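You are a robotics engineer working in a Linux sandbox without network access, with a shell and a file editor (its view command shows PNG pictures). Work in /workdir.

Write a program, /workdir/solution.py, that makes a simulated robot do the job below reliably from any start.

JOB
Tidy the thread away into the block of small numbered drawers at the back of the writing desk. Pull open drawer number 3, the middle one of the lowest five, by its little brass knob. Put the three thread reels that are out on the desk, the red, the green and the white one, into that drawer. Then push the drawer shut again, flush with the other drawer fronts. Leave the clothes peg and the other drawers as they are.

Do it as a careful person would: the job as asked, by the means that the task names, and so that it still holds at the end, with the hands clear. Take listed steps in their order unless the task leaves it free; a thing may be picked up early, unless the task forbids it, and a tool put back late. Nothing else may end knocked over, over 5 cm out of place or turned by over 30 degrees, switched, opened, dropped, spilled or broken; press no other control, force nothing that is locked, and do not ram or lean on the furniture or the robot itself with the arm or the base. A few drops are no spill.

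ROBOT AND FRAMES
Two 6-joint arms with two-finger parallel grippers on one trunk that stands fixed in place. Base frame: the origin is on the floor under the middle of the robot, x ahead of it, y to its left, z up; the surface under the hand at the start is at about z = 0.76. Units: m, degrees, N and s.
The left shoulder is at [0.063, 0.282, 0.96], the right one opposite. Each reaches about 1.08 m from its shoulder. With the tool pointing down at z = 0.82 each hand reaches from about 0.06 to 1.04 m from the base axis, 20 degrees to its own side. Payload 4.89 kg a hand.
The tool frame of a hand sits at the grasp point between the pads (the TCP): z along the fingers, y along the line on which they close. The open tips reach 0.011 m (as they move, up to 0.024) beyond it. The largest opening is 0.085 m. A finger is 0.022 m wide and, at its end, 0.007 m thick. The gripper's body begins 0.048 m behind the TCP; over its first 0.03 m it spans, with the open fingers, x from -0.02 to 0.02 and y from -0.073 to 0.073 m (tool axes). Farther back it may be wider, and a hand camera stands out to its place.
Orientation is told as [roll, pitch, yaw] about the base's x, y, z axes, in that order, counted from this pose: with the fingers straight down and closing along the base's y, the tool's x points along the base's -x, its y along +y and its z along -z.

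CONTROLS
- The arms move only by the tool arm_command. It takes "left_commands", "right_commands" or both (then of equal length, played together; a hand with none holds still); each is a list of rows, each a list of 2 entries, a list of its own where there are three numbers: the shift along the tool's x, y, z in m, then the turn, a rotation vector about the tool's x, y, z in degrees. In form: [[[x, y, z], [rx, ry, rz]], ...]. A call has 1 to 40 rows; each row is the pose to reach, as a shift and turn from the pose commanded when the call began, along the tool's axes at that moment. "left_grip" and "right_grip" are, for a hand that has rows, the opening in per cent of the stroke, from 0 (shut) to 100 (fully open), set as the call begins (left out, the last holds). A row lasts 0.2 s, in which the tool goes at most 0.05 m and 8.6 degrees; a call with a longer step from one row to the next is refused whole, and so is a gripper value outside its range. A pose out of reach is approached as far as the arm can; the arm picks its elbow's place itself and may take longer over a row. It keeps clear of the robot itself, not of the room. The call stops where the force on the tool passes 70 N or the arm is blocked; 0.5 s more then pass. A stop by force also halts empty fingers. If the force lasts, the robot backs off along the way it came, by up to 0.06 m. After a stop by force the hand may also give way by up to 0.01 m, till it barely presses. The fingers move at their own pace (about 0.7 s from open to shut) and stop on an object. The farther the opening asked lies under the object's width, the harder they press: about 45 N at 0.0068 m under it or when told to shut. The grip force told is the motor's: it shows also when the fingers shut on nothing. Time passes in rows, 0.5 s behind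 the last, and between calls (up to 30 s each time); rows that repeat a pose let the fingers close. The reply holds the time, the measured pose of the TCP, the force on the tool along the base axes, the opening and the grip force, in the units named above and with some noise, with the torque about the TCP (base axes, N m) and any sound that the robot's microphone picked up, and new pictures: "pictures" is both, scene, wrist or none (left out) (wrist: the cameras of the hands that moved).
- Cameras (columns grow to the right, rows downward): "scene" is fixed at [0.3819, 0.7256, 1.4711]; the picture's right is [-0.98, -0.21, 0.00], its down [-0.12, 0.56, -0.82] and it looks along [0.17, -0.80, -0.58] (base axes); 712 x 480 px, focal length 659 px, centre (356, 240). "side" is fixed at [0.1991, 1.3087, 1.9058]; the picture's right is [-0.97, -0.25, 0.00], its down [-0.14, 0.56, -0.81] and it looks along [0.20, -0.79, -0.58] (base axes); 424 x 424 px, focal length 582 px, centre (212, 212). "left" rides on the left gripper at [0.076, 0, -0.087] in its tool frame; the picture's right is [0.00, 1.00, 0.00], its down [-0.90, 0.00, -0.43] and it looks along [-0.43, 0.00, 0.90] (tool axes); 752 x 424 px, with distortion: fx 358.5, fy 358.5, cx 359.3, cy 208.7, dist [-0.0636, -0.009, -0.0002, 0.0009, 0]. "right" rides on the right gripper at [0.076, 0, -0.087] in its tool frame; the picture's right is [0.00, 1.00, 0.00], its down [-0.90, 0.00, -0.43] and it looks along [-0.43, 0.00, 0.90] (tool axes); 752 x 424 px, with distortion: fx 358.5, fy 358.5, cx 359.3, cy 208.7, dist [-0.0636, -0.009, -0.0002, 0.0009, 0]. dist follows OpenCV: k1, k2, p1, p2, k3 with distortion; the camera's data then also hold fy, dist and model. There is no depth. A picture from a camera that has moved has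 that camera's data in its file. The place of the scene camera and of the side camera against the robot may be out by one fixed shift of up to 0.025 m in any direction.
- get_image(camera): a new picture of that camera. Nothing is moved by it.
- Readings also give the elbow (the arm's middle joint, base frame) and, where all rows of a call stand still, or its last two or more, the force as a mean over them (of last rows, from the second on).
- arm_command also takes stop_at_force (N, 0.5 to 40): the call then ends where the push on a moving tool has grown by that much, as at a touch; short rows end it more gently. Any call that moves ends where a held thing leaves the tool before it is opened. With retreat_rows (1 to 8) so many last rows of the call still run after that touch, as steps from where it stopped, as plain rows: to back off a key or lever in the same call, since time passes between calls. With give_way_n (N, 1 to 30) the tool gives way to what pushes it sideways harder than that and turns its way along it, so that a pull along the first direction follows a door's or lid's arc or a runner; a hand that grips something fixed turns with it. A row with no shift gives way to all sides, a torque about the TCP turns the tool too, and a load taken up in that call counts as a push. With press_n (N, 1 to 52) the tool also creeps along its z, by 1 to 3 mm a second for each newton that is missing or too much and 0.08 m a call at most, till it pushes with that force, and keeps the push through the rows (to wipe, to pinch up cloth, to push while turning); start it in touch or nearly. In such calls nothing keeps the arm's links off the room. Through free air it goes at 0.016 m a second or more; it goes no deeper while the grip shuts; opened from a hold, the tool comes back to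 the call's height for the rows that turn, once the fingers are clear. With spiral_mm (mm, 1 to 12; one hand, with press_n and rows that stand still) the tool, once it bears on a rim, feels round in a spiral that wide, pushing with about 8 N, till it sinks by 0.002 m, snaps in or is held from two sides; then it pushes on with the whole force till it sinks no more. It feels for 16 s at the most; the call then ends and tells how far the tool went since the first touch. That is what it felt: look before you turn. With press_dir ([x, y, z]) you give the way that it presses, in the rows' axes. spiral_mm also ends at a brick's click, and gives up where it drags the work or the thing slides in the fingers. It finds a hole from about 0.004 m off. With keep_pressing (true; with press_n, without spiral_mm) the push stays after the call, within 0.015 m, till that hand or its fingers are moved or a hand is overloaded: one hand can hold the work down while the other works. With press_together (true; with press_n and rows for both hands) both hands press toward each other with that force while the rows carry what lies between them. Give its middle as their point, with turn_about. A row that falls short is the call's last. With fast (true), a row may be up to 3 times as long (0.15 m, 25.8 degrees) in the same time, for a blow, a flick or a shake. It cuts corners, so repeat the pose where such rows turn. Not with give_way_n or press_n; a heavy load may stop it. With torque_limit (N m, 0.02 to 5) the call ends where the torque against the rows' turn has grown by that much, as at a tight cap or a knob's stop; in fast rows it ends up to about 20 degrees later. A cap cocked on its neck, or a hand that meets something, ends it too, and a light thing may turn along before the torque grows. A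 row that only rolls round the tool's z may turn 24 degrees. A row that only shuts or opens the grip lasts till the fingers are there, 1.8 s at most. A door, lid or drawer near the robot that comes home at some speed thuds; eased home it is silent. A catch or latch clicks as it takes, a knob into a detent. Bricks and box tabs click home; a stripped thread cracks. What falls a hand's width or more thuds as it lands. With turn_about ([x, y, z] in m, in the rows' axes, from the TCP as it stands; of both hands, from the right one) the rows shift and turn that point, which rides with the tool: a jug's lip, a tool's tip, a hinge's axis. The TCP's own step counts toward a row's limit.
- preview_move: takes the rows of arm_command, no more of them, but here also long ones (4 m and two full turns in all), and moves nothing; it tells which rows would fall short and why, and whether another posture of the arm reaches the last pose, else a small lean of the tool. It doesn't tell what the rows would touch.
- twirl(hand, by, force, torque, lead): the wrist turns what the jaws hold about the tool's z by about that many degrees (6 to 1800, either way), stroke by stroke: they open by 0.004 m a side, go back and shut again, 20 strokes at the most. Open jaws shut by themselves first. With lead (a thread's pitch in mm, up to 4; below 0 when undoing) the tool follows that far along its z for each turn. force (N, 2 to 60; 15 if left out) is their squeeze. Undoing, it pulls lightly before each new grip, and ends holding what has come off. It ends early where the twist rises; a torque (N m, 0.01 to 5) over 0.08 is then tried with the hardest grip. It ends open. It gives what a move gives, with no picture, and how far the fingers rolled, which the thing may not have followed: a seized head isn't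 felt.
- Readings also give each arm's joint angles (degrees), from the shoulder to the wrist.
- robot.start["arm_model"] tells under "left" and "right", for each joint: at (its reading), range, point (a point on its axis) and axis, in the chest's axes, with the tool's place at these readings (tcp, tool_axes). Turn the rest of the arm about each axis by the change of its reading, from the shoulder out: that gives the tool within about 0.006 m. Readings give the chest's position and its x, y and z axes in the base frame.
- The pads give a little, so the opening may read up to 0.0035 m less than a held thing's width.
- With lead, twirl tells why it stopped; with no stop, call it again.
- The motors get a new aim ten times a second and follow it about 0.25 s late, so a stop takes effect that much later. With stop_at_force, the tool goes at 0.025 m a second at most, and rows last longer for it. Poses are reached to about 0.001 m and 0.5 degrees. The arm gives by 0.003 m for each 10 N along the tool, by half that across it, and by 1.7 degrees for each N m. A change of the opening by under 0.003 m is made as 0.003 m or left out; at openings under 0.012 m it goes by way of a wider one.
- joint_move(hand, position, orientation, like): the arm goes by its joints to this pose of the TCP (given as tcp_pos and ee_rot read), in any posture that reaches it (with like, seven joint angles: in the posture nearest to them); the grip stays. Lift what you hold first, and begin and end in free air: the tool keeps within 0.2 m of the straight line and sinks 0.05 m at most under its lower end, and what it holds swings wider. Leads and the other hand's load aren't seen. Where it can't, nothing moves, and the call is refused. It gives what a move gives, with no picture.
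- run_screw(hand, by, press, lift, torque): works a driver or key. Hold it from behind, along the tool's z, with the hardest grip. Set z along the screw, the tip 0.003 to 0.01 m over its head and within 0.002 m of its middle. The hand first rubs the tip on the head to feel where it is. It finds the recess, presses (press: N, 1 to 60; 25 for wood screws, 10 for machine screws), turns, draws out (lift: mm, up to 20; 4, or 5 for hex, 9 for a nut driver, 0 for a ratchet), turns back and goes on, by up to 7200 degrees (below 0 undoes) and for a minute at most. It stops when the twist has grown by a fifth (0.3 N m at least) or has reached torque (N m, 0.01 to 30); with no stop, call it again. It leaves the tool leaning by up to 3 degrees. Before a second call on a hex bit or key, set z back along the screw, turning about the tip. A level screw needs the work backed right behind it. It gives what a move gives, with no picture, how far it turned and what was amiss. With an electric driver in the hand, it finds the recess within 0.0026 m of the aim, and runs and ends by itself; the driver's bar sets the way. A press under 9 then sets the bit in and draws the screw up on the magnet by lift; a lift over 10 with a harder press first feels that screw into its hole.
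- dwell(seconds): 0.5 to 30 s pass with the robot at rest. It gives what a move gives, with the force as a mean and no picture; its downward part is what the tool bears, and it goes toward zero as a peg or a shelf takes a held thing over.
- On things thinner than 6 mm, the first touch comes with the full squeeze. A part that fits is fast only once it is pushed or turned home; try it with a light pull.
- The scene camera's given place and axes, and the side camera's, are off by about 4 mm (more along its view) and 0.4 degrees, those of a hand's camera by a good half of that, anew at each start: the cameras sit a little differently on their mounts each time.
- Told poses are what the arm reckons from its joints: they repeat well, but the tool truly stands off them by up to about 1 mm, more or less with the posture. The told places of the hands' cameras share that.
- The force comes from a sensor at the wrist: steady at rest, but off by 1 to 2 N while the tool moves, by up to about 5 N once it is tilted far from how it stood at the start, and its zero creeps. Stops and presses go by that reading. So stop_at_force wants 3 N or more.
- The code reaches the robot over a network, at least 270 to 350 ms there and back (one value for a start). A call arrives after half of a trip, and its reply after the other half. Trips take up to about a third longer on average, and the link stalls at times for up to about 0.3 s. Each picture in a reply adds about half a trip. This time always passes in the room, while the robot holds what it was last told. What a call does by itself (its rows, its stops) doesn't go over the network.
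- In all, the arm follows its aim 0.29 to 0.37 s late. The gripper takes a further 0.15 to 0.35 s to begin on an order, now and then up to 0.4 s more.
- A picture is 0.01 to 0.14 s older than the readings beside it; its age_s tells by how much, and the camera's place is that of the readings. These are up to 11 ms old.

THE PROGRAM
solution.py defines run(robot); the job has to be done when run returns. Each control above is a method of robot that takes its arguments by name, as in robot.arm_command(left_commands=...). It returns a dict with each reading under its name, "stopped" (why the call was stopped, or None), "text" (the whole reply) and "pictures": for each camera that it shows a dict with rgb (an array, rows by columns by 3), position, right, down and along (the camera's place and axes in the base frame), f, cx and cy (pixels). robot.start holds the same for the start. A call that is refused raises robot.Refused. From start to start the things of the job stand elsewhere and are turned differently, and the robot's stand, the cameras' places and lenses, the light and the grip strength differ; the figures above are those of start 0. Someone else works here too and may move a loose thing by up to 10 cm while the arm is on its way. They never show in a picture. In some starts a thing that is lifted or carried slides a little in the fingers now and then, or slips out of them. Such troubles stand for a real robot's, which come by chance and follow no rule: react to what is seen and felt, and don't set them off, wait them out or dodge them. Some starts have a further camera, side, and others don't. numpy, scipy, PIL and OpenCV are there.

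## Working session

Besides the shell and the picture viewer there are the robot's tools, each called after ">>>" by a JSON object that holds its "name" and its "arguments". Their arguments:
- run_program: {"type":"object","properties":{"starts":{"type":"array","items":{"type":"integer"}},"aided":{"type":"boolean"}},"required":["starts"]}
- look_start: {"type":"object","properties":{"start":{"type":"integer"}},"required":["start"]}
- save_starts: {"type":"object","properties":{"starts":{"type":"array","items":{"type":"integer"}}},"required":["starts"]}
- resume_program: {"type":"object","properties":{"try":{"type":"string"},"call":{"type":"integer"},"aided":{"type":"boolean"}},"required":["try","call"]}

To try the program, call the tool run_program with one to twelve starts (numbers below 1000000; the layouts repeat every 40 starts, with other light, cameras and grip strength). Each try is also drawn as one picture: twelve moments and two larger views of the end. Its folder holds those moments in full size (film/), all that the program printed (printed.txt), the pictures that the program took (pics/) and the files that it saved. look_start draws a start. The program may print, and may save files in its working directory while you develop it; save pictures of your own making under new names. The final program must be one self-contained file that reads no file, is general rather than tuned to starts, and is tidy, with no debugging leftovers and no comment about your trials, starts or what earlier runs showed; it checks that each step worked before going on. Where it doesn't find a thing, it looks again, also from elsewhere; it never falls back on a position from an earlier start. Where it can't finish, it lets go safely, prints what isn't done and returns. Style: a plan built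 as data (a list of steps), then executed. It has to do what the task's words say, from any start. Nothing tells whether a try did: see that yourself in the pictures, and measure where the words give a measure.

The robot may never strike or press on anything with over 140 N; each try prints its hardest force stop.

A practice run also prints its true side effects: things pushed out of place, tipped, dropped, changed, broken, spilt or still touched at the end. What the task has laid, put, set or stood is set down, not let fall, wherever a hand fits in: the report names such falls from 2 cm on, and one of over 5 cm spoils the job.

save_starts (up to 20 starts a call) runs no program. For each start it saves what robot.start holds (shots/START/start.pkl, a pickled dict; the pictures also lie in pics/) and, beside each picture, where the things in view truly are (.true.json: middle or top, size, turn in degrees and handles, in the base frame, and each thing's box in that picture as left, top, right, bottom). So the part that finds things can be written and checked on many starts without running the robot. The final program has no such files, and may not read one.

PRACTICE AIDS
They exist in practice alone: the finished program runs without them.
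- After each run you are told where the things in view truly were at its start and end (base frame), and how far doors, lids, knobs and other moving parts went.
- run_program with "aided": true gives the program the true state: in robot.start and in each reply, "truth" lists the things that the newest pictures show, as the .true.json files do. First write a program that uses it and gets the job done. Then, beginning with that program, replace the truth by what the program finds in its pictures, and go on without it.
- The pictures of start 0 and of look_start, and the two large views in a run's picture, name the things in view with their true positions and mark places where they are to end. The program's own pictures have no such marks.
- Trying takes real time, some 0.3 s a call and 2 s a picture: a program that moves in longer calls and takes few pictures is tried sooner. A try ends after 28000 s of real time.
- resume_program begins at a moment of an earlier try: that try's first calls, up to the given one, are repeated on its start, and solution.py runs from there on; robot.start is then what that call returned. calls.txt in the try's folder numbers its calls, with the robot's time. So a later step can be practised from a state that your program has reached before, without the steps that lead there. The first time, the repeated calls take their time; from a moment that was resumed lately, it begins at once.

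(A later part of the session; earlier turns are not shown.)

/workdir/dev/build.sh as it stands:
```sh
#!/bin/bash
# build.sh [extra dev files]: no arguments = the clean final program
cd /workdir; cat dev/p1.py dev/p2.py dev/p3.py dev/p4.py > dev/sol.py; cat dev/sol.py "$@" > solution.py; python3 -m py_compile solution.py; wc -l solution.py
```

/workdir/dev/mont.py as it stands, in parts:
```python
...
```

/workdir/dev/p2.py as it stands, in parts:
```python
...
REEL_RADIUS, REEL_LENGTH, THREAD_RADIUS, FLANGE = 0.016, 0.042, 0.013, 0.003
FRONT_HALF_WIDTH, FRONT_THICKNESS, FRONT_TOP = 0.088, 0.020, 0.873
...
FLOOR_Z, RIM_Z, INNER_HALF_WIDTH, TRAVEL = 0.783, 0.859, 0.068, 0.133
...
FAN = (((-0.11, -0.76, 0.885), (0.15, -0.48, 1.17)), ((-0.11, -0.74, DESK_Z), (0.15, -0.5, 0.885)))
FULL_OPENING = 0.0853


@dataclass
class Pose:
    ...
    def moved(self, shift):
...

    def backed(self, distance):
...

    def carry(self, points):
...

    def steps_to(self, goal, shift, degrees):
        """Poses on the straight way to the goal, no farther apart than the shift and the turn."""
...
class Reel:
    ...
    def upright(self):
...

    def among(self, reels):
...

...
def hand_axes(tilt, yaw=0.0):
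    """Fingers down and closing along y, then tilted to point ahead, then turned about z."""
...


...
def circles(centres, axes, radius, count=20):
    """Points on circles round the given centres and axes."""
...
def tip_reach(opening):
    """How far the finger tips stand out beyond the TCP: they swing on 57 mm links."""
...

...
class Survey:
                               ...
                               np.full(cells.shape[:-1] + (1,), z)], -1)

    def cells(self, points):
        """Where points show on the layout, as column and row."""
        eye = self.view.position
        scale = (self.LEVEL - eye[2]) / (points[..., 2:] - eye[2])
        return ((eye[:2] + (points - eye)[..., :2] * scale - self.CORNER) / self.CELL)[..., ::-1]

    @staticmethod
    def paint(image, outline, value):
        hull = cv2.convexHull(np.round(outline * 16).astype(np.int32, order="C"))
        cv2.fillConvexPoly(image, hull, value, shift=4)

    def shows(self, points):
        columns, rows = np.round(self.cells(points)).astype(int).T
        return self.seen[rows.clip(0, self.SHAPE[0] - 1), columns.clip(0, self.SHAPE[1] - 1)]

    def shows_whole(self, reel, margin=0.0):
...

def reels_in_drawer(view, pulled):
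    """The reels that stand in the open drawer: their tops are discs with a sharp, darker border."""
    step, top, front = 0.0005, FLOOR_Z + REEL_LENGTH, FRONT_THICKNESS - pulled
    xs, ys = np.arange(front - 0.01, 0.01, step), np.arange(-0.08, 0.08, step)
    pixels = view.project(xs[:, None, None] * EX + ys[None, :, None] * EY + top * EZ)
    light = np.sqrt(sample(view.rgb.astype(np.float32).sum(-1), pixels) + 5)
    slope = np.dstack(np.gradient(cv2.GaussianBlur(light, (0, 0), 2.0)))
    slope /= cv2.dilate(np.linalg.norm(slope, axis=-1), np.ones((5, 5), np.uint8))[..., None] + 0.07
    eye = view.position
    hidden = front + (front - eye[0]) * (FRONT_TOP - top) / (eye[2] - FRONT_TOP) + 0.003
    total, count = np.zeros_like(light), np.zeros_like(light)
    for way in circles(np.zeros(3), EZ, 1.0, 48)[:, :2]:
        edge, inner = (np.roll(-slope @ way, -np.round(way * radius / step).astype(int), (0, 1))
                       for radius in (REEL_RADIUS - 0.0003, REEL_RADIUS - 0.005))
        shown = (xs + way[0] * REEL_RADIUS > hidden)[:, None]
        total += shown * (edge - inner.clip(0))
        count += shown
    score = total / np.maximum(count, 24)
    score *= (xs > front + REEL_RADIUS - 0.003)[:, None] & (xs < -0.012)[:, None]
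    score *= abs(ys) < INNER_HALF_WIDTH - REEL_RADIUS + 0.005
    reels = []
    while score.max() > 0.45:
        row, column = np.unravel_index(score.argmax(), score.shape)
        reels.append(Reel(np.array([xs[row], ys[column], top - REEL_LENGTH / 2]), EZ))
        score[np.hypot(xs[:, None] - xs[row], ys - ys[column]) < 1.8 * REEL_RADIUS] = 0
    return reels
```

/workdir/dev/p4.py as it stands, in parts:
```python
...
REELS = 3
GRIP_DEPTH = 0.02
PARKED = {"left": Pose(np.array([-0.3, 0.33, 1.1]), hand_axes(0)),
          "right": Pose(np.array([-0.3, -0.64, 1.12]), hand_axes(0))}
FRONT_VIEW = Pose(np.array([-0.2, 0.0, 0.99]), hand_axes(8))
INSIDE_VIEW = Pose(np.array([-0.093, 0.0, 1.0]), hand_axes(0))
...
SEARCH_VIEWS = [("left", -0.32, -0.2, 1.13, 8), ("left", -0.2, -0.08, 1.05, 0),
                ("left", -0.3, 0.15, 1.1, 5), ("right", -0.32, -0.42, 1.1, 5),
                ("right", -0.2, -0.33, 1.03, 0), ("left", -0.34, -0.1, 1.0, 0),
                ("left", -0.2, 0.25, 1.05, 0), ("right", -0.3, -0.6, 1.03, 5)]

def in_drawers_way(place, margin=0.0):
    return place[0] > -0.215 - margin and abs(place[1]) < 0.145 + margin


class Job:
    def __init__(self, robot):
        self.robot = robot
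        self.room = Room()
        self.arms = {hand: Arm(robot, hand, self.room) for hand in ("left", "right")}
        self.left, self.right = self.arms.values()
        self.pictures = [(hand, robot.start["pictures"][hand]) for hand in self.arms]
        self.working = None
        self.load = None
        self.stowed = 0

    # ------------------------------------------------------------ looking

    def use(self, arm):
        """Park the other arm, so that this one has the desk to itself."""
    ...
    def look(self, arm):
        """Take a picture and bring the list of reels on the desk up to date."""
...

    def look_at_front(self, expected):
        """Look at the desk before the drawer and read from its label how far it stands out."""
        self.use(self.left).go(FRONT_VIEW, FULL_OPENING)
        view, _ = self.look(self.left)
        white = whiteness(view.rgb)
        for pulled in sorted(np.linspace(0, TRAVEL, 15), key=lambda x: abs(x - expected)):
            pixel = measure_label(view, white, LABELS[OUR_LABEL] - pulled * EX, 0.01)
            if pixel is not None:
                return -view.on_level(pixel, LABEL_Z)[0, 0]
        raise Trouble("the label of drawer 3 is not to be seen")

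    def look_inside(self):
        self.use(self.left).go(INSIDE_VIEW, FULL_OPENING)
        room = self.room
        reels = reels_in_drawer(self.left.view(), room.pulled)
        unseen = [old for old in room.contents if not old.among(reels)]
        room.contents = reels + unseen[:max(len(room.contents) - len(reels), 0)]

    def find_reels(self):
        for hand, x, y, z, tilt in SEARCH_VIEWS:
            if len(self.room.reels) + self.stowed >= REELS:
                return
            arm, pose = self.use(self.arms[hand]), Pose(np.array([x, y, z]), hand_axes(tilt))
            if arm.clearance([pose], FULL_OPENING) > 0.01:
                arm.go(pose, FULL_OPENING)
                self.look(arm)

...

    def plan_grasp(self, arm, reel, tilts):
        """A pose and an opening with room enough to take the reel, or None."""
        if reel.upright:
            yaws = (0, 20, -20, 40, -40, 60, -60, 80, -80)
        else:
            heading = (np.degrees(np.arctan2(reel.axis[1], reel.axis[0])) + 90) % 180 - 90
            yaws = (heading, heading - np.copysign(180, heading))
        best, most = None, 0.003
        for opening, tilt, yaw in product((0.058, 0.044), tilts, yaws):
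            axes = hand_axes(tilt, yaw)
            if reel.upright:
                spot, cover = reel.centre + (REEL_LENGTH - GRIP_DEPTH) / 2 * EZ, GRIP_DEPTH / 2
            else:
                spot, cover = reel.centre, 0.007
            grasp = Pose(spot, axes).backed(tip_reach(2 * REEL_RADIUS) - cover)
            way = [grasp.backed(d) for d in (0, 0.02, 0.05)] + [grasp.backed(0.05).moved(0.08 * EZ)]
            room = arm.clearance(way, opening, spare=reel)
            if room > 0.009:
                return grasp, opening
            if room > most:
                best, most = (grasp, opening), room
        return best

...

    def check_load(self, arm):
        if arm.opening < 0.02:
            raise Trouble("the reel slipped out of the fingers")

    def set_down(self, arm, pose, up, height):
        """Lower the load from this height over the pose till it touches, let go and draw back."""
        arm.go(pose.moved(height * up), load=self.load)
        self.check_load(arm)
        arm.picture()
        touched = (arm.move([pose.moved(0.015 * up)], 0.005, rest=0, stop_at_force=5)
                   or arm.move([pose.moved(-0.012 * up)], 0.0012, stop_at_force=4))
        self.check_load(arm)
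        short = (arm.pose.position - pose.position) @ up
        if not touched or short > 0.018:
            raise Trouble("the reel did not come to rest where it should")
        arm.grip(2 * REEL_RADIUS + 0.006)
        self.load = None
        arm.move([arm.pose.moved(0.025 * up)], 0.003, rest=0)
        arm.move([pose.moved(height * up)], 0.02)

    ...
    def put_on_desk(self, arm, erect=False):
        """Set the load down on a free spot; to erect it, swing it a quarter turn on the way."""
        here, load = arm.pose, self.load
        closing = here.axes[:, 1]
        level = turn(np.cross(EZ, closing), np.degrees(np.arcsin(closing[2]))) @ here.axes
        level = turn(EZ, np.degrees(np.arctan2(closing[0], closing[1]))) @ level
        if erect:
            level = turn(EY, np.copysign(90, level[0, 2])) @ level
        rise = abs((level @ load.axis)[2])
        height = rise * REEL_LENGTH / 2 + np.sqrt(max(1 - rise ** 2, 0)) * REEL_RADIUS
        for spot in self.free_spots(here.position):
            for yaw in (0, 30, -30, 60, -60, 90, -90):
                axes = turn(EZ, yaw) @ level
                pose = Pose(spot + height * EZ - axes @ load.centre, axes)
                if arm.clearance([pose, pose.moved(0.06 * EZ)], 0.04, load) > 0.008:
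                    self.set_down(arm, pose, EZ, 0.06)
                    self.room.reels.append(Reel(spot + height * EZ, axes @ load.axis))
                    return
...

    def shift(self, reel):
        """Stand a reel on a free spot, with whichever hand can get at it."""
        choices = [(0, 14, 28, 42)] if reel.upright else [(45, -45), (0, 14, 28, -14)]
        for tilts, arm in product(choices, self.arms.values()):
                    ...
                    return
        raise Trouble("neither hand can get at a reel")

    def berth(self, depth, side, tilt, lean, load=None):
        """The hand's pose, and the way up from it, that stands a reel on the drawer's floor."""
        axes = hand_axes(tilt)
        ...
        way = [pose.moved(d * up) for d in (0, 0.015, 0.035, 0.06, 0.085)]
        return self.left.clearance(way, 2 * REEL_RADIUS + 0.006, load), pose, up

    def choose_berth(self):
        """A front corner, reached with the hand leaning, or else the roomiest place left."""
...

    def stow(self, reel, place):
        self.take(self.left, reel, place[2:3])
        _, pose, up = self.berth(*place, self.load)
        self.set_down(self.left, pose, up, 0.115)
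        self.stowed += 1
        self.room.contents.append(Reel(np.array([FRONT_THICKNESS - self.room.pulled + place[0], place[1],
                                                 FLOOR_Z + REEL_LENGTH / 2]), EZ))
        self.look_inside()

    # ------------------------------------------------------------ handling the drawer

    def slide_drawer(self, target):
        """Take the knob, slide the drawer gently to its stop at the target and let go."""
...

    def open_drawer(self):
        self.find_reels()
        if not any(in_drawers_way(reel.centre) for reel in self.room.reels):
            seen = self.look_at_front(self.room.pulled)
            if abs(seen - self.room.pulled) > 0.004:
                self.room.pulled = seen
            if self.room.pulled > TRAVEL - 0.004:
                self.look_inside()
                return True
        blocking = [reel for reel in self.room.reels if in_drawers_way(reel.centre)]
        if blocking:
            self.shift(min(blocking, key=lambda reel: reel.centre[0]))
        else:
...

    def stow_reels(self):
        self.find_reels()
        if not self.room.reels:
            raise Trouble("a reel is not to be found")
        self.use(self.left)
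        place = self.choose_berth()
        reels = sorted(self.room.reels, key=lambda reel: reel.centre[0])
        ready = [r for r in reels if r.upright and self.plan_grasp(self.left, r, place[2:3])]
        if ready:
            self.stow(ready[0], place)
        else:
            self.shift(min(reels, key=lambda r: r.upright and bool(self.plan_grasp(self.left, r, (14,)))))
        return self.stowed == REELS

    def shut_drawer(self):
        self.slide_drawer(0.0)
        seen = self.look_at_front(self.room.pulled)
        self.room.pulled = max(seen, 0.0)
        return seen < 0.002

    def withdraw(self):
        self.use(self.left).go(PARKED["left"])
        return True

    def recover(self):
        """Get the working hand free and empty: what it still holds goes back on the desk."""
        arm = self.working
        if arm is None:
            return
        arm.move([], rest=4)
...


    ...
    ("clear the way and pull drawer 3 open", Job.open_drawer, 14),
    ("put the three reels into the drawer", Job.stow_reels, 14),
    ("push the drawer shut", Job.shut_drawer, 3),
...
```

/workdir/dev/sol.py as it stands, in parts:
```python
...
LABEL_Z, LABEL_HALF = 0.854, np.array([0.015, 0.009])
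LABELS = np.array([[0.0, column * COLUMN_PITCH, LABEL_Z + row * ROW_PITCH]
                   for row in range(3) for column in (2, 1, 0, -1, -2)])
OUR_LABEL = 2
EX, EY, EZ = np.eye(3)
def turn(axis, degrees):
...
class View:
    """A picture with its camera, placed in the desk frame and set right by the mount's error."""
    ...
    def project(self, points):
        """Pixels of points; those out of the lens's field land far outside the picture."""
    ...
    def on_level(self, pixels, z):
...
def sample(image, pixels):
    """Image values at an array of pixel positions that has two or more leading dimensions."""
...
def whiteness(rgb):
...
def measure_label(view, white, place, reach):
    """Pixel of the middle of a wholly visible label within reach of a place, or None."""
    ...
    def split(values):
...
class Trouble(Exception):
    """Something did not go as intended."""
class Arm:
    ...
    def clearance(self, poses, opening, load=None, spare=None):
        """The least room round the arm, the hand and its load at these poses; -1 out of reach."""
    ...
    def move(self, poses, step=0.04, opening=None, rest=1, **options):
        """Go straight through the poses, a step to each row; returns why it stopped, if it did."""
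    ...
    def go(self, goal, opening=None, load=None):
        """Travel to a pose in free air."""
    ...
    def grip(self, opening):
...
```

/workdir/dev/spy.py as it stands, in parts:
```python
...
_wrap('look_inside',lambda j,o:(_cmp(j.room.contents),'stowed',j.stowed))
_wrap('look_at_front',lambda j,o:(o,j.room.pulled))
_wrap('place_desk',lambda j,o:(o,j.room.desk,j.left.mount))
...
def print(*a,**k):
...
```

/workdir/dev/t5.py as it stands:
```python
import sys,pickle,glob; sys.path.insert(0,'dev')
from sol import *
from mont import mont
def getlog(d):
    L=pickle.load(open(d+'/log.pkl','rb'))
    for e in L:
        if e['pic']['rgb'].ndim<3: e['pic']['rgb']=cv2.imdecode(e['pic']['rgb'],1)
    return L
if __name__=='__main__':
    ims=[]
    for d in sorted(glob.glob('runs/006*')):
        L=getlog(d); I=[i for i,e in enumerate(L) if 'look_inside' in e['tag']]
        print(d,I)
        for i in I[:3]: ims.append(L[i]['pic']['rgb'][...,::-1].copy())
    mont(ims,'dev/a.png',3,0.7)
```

```bash
cd /workdir; python3 - <<'E'
s=open('dev/p2.py').read()
i=s.index('def reels_in_drawer')
s=s[:i]+'''class Inside:
    """A picture from above of the inside of the open drawer."""

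    STEP = 0.0005
    FRONT = FRONT_THICKNESS - TRAVEL
    XS, YS = np.arange(FRONT - 0.01, 0.06, STEP)[:, None], np.arange(-0.08, 0.08, STEP)[None]

    def __init__(self, view):
        self.view = view

    def light(self, z):
        """The brightness on a level, and from which x on the front does not hide that level."""
        pixels = self.view.project(self.XS[..., None] * EX + self.YS[..., None] * EY + z * EZ)
        x, _, height = self.view.position
        hidden = self.FRONT + (self.FRONT - x) * (FRONT_TOP - z) / (height - FRONT_TOP) + 0.003
        return sample(self.view.rgb.astype(np.float32).sum(-1), pixels), hidden

    def standing_reels(self):
        """Their tops are discs with a sharp border to darker ground."""
        light, hidden = self.light(FLOOR_Z + REEL_LENGTH)
        slope = np.dstack(np.gradient(cv2.GaussianBlur(np.sqrt(light + 5), (0, 0), 2.0)))
        slope /= cv2.dilate(np.linalg.norm(slope, axis=-1), np.ones((5, 5)))[..., None] + 0.07
        total, count = np.zeros_like(light), np.zeros_like(light)
        for way in circles(np.zeros(3), EZ, 1.0, 48)[:, :2]:
            edge, inner = (np.roll(-slope @ way, -np.round(way * r / self.STEP).astype(int), (0, 1))
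                           for r in (REEL_RADIUS - 0.0003, REEL_RADIUS - 0.005))
            shown = self.XS + way[0] * REEL_RADIUS > hidden
            total += shown * (edge - inner.clip(0))
            count += shown
        score = total / np.maximum(count, 24)
        score *= (self.XS > self.FRONT + REEL_RADIUS - 0.003) & (self.XS < -0.005)
        score *= abs(self.YS) < INNER_HALF_WIDTH - REEL_RADIUS + 0.005
        reels = []
        while score.max() > 0.45:
            row, column = np.unravel_index(score.argmax(), score.shape)
            x, y = self.XS[row, 0], self.YS[0, column]
            reels.append(Reel(np.array([x, y, FLOOR_Z + REEL_LENGTH / 2]), EZ))
            score[np.hypot(self.XS - x, self.YS - y) < 1.8 * REEL_RADIUS] = 0
        return reels

    def newcomer(self, earlier):
        """A lying reel in the place where this picture differs from the earlier one, or None."""
        level = FLOOR_Z + 1.5 * REEL_RADIUS
        (now, hidden), (then, _) = self.light(level), earlier.light(level)
        now, then = (np.log(cv2.GaussianBlur(light, (0, 0), 3.0) + 10) for light in (now, then))
        within = (self.XS > hidden + 0.002) & (abs(self.YS) < INNER_HALF_WIDTH)
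        now -= np.median((now - then)[within])
        play = np.ones((9, 9))
        change = np.maximum(now - cv2.dilate(then, play), cv2.erode(then, play) - now) * within
        rows, columns = np.nonzero(change > 0.25)
        if len(rows) * self.STEP ** 2 < 0.1 * 2 * REEL_RADIUS * REEL_LENGTH:
            return None
        cells = np.array([self.XS[rows, 0], self.YS[0, columns]])
        return Reel(np.append(np.median(cells, 1), FLOOR_Z + REEL_RADIUS),
                    np.append(np.linalg.eigh(np.cov(cells))[1][:, 1], 0))
'''
open('dev/p2.py','w').write(s)

s=open('dev/p4.py').read()
def rep(a,b):
    global s
    assert s.count(a)==1,(s.count(a),a); s=s.replace(a,b)
def between(a,b,new):
    global s
    i=s.index(a); j=s.index(b,i); s=s[:i]+new+s[j:]
rep('''        self.stowed = 0
''','''        self.stowed = 0
        self.inside = None
        self.drawer_checked = False
''')
between("    def look_inside","    def find_reels",'''    def look_inside(self, placed=None):
        """Bring the drawer's contents up to date, with a reel just placed or one that fell in."""
        self.use(self.left).go(INSIDE_VIEW, FULL_OPENING)
        room, earlier, self.inside = self.room, self.inside, Inside(self.left.view())
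        standing = self.inside.standing_reels()
        missing = len(room.reels) + self.stowed < REELS
        newcomer = earlier and missing and self.inside.newcomer(earlier) or placed
        if newcomer:
            room.contents.append(newcomer)
            self.stowed += 1
        unseen = [old for old in room.contents if not old.among(standing)]
        room.contents = standing + unseen[:max(len(room.contents) - len(standing), 0)]

''')
between("    def plan_grasp","    def check_load",'''    def plan_grasp(self, arm, reel, tilts, by_ends=False):
        """A pose and an opening with room enough to take the reel, or None."""
        if reel.upright:
            yaws = (0, 20, -20, 40, -40, 60, -60, 80, -80)
            spot, cover = reel.centre + (REEL_LENGTH - GRIP_DEPTH) / 2 * EZ, GRIP_DEPTH / 2
        else:
            heading = np.degrees(np.arctan2(reel.axis[1], reel.axis[0])) + 90 * by_ends
            heading = (heading + 90) % 180 - 90
            yaws = (heading, heading - np.copysign(180, heading))
            spot, cover = reel.centre, 0.007
        width = REEL_LENGTH if by_ends else 2 * REEL_RADIUS
        best, most = None, 0.003
        for play, tilt, yaw in product((0.026, 0.012), tilts, yaws):
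            grasp = Pose(spot, hand_axes(tilt, yaw)).backed(tip_reach(width) - cover)
            way = [grasp.backed(d) for d in (0, 0.02, 0.05)] + [grasp.backed(0.05).moved(0.08 * EZ)]
            room = arm.clearance(way, width + play, spare=reel)
            if room > 0.009:
                return grasp, width + play
            if room > most:
                best, most = (grasp, width + play), room
        return best

    def lookout(self, arm, reel, hover, opening):
        """The hovering pose, raised if need be till the camera looks down on the reel."""
        for rise in (0.0, 0.03, 0.06, 0.08):
            sight = hover.carry(CAMERA) + rise * EZ - reel.centre
            if sight[2] > 0.72 * np.linalg.norm(sight):
                break
        return hover.moved(rise * EZ)

    def take(self, arm, reel, tilts, by_ends=False):
        """Hover over the reel till it is seen where it was thought to be, then grip and lift it."""
        self.use(arm)
        for attempt in range(5):
            planned = self.plan_grasp(arm, reel, tilts, by_ends)
            if planned is None:
                raise Trouble("there is no room to take the reel")
            grasp, opening = planned
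            hover = grasp.backed(0.05)
            lookout = self.lookout(arm, reel, hover, opening)
            if attempt and len(arm.pose.steps_to(lookout, 0.012, 10)) == 1:
                break
            arm.go(lookout, opening)
            near = reel.among(self.look(arm)[1])
            if not near or near[0].upright != reel.upright:
                self.room.reels = [other for other in self.room.reels if other is not reel]
                raise Trouble("the reel is no longer where it was")
            reel = near[0]
        arm.move([hover], 0.02, opening)
        self.room.reels.remove(reel)
        if arm.move([grasp], 0.005, stop_at_force=6):
            raise Trouble("the fingers met something on the way down")
        arm.grip(0.0)
        if abs(arm.opening - (REEL_LENGTH if by_ends else 2 * REEL_RADIUS)) > 0.006:
            raise Trouble("the fingers did not shut on the reel")
        self.load = Reel(grasp.axes.T @ (reel.centre - grasp.position), grasp.axes.T @ reel.axis)
        arm.move([hover], 0.015)
        self.check_load(arm)

''')
rep("def lookout(self, arm, reel, hover, opening):","@staticmethod\n    def lookout(reel, hover):"); rep("self.lookout(arm, reel, hover, opening)","self.lookout(reel, hover)")
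rep("        arm.grip(2 * REEL_RADIUS + 0.006)\n        self.load = None","        arm.grip(arm.opening + RELEASE)\n        self.load = None")
rep("if arm.clearance([pose, pose.moved(0.06 * EZ)], 0.04, load) > 0.008:","if arm.clearance([pose, pose.moved(0.06 * EZ)], arm.opening + RELEASE, load) > 0.008:")
rep("self.left.clearance(way, 2 * REEL_RADIUS + 0.006, load)","self.left.clearance(way, 0.031 + RELEASE, load)")
rep("GRIP_DEPTH = 0.02\n","GRIP_DEPTH, RELEASE = 0.02, 0.007\n")
between("        choices = [(0, 14, 28, 42)]","        raise Trouble(\"neither",'''        choices = UPRIGHT_GRASPS if reel.upright else LYING_GRASPS
        for (tilts, by_ends, erect), arm in product(choices, self.arms.values()):
            if self.could_take(arm, reel, tilts, by_ends):
                self.take(arm, reel, tilts, by_ends)
                self.put_on_desk(arm, erect)
                return
''')
rep('''    @staticmethod
    def lookout''','''    def could_take(self, arm, *grasp):
        parked, self.room.parked = self.room.parked, []
        planned = self.plan_grasp(arm, *grasp)
        self.room.parked = parked
        return planned is not None

    @staticmethod
    def lookout''')
rep('''

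def in_drawers_way''','''# Ways to take a reel: the hand's tilts, whether by its ends, whether it is then swung upright.
UPRIGHT_GRASPS = [((0, 14, 28, 42), False, False), ((55,), False, False)]
LYING_GRASPS = [((45, -45), False, True), ((0, 14, -14, 28), False, False),
                ((0, 20, -20, 40, -40, 55), True, False)]


def in_drawers_way''')
between("    def stow(","    # ------------------------------------------------------------ handling the drawer",'''    def stow(self, reel, place):
        depth, side, tilt, _ = place
        self.take(self.left, reel, (tilt,))
        _, pose, up = self.berth(*place, self.load)
        self.set_down(self.left, pose, up, 0.115)
        self.look_inside(Reel(np.array([Inside.FRONT + depth, side, FLOOR_Z + REEL_LENGTH / 2]), EZ))

''')
rep('''                self.look_inside()
                return True
''','''                self.look_inside()
                self.drawer_checked = True
                return True
''')
rep('''    def open_drawer(self):
        self.find_reels()
''','''    def open_drawer(self):
        """Move the reels that are in the drawer's way, then pull it out to its stop."""
        if self.room.pulled > TRAVEL - 0.004:
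            self.look_at_front()
        if self.room.pulled > TRAVEL - 0.004:
            self.look_inside()
            self.drawer_checked = True
            return True
        self.find_reels()
        if not any(in_drawers_way(reel.centre) for reel in self.room.reels):
            self.look_at_front()
@@''')
between("@@","        blocking =","")
between("    def look_at_front","    def look_inside",'''    def look_at_front(self):
        """Look at the desk before the drawer and read from its label how far it stands out."""
        self.use(self.left).go(FRONT_VIEW, FULL_OPENING)
        view, _ = self.look(self.left)
        white = whiteness(view.rgb)
        for pulled in sorted(np.linspace(0, TRAVEL, 15), key=lambda x: abs(x - self.room.pulled)):
            pixel = measure_label(view, white, LABELS[OUR_LABEL] - pulled * EX, 0.01)
            if pixel is not None:
                self.room.pulled = float(np.clip(-view.on_level(pixel, LABEL_Z)[0, 0], 0, TRAVEL))
                return
        raise Trouble("the label of drawer 3 is not to be seen")

''')
between("    def stow_reels","    def withdraw",'''    def stow_reels(self):
        """Stow one reel, or stand one where it can be taken; done when none is left on the desk."""
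        if not (self.drawer_checked or self.open_drawer()):
            return False
        self.find_reels(at_least=self.stowed >= REELS)
        if not self.room.reels:
            if self.stowed < REELS:
                raise Trouble("a reel is not to be found")
            return True
        self.use(self.left)
        place = self.choose_berth()
        reels = sorted(self.room.reels, key=lambda reel: reel.centre[0])
        ready = [r for r in reels if r.upright and self.plan_grasp(self.left, r, place[2:3])]
        if ready:
            self.stow(ready[0], place)
        else:
            self.shift(reels)
        return False

    def shut_drawer(self):
        self.slide_drawer(0.0)
        self.look_at_front()
        return self.room.pulled < 0.002

''')
rep('''    def find_reels(self):
        for hand, x, y, z, tilt in SEARCH_VIEWS:
            if len(self.room.reels) + self.stowed >= REELS:
''','''    def find_reels(self, at_least=0):
        """Look over the desk from one place after another till all reels are accounted for."""
        for count, (hand, x, y, z, tilt) in enumerate(SEARCH_VIEWS):
            if count >= at_least and len(self.room.reels) + self.stowed >= REELS:
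''')
rep("self.shift(min(blocking, key=lambda reel: reel.centre[0]))","self.shift(sorted(blocking, key=lambda reel: reel.centre[0]))")
between("    def shift(","        raise Trouble(\"neither",'''    def shift(self, reels):
        """Move one of the reels to a free spot, with whichever hand can get at it."""
        for reel in reels:
            choices = UPRIGHT_GRASPS if reel.upright else LYING_GRASPS
            for (tilts, by_ends, erect), arm in product(choices, self.arms.values()):
                if self.could_take(arm, reel, tilts, by_ends):
                    self.take(arm, reel, tilts, by_ends)
                    self.put_on_desk(arm, erect)
                    return
''')
rep('''        arm = self.working
        if arm is None:
''','''        arm, self.drawer_checked = self.working, False
        if arm is None:
''')
rep("Job.stow_reels, 14","Job.stow_reels, 18")
open('dev/p4.py','w').write(s)
s=open('dev/p2.py').read()
s=s.replace("FULL_OPENING = 0.0853\n","FULL_OPENING = 0.0853\nCAMERA = np.array([0.076, 0.0, -0.087])\n")
open('dev/p2.py','w').write(s)
s=open('dev/spy.py').read()
s=s.replace("(o,j.room.pulled))","j.room.pulled)")
open('dev/spy.py','w').write(s)
E
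bash dev/build.sh dev/spy.py; cat > dev/t10.py <<'E'
from t5 import *
from t9 import truths
np.set_printoptions(precision=3,suppress=True,linewidth=200)
for g in sys.argv[1:]:
  for d in sorted(glob.glob(g)):
    prev=None
    for i,e in enumerate(getlog(d)):
        if 'look_inside' in e['tag']:
            n=Inside(View(e['pic'],e['desk'],e['mount'])); S=n.standing_reels()
            T=[turn(EZ,-e['desk'][2])@(np.array(t['centre'])-[*e['desk'][:2],0]) for t in e['truth'] if t['name']=='thread reel']
            T=[t for t in T if abs(t[1])<.07 and .79<t[2]<.87]
            c=prev and n.newcomer(prev)
            print(d[5:],i,'seen',len(S),'true',len(T),c and (c.centre[:2],'err %.3f'%min(np.linalg.norm((c.centre-t)[:2]) for t in T)))
            prev=n
E
python3 dev/t10.py 'runs/007*'
```

```text
1135 solution.py
007_start0 8 seen 2 true 2 None
007_start0 12 seen 3 true 3 (array([-0.078,  0.05 ]), 'err 0.010')
007_start0 15 seen 4 true 4 (array([-0.074, -0.047]), 'err 0.008')
007_start0 18 seen 5 true 5 (array([-0.067,  0.003]), 'err 0.004')
007_start1 8 seen 2 true 2 None
007_start1 11 seen 3 true 3 (array([-0.079,  0.047]), 'err 0.008')
007_start1 14 seen 4 true 4 (array([-0.082, -0.041]), 'err 0.006')
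007_start24 6 seen 2 true 2 None
007_start24 9 seen 3 true 3 (array([-0.077,  0.05 ]), 'err 0.009')
007_start24 12 seen 4 true 4 (array([-0.076, -0.041]), 'err 0.010')
007_start24 15 seen 5 true 5 (array([-0.064,  0.004]), 'err 0.004')
007_start5 6 seen 2 true 2 None
007_start5 9 seen 2 true 3 (array([-0.082,  0.05 ]), 'err 0.006')
007_start5 12 seen 3 true 4 (array([-0.077, -0.049]), 'err 0.009')
007_start5 17 seen 4 true 5 (array([-0.064,  0.001]), 'err 0.004')
```

```bash
cd /workdir; python3 - <<'E'
s=open('dev/p4.py').read()
a='''        missing = len(room.reels) + self.stowed < REELS
        newcomer = earlier and missing and self.inside.newcomer(earlier) or placed
        if newcomer:
'''
b='''        newcomer = None
        if earlier and len(room.reels) + self.stowed < REELS:
            newcomer = self.inside.newcomer(earlier)
        if placed and (newcomer is None or placed.among([newcomer])):
            newcomer = placed
        if newcomer:
'''
if a in s: open('dev/p4.py','w').write(s.replace(a,b))
E
bash dev/build.sh dev/spy.py; cat > dev/t6.py <<'E'
from t5 import *
ims=[]
for a in sys.argv[1:]:
    d,I=a.split(':'); L=getlog('runs/'+d)
    for i in I.split(','):
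        e=L[int(i)]
        im=e['pic']['rgb'][110:310,240:480,::-1].astype(np.float32)
        im=(np.log(im+3)-np.log(3))/np.log(258/3)*255
        ims.append(cv2.resize(im.astype(np.uint8),None,fx=1.6,fy=1.6,interpolation=cv2.INTER_CUBIC))
while len(ims)%4: ims.append(ims[0]*0)
cv2.imwrite('dev/a.png',np.vstack([np.hstack(ims[i:i+4]) for i in range(0,len(ims),4)]))
E
python3 dev/t6.py 007_start5:9,17 007_start0:18 007_start24:15; python3 dev/t7.py 'runs/007*' | tail -15
```

```text
1138 solution.py
_start0 8 0.76[-1.9  0.2] 0.68[-1.3 -0.3] 0.20FALSE 0.20FALSE
_start0 12 0.81[-1.9  0.2] 0.66[-1.3 -0.8] 0.66[-0.8 -0.2] 0.22FALSE
_start0 15 0.79[-1.9 -0.3] 0.67[-1.3 -0.7] 0.59[-1.3 -0.3] 0.53[-0.4  0.8] 0.19FALSE
_start0 18 0.78[-1.9  0.2] 0.67[-0.9  0.8] 0.66[-0.4  0.3] 0.63[-1.8 -0.8] 0.61[-0.8 -0.2]
_start1 8 0.78[-2.6 -0. ] 0.67[-2.1 -1. ] 0.22FALSE 0.16FALSE
_start1 11 0.79[-2.6 -0.5] 0.75[-1.1 -1. ] 0.61[-2.1 -1. ] 0.17FALSE 0.16FALSE
_start1 14 0.80[-2.1 -0. ] 0.75[-1.1 -0.5] 0.65[-1.6 -0.5] 0.50[-1.6  0. ] 0.16FALSE
start24 6 0.75[-2.5 -0.2] 0.64[-2.   0.3] 0.24FALSE 0.19FALSE
start24 9 0.79[-2.5 -0.2] 0.65[-1.5 -1.2] 0.60[-2.  -0.2] 0.25FALSE 0.15FALSE
start24 12 0.75[-0.5 -0.2] 0.75[-2.5 -0.7] 0.63[-1.5 -0.2] 0.59[-2.  -1.7] 0.25FALSE
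start24 15 0.80[-0.5 -0.2] 0.76[-2.  -0.7] 0.72[-1.5 -0.2] 0.71[-1.5 -1.2] 0.63[-1.5 -0.7] 0.13FALSE
_start5 6 0.76[-2.2 -0.2] 0.62[-1.7  0.8] 0.22FALSE 0.16FALSE 0.12FALSE
_start5 9 0.76[-2.2 -0.2] 0.58[-1.7  0.3] 0.29[-4.1 -2.1] 0.24FALSE 0.14FALSE
_start5 12 0.77[-2.2 -0.2] 0.63[-1.7  0.3] 0.58[-1.7  1.4] 0.37[-1.1 -1.1] 0.24FALSE
_start5 17 0.76[-1.7  0.3] 0.63[-0.7  0.9] 0.62[-1.7  0.3] 0.57[-0.7  1.9] 0.40[-1.1 -0.6]
```

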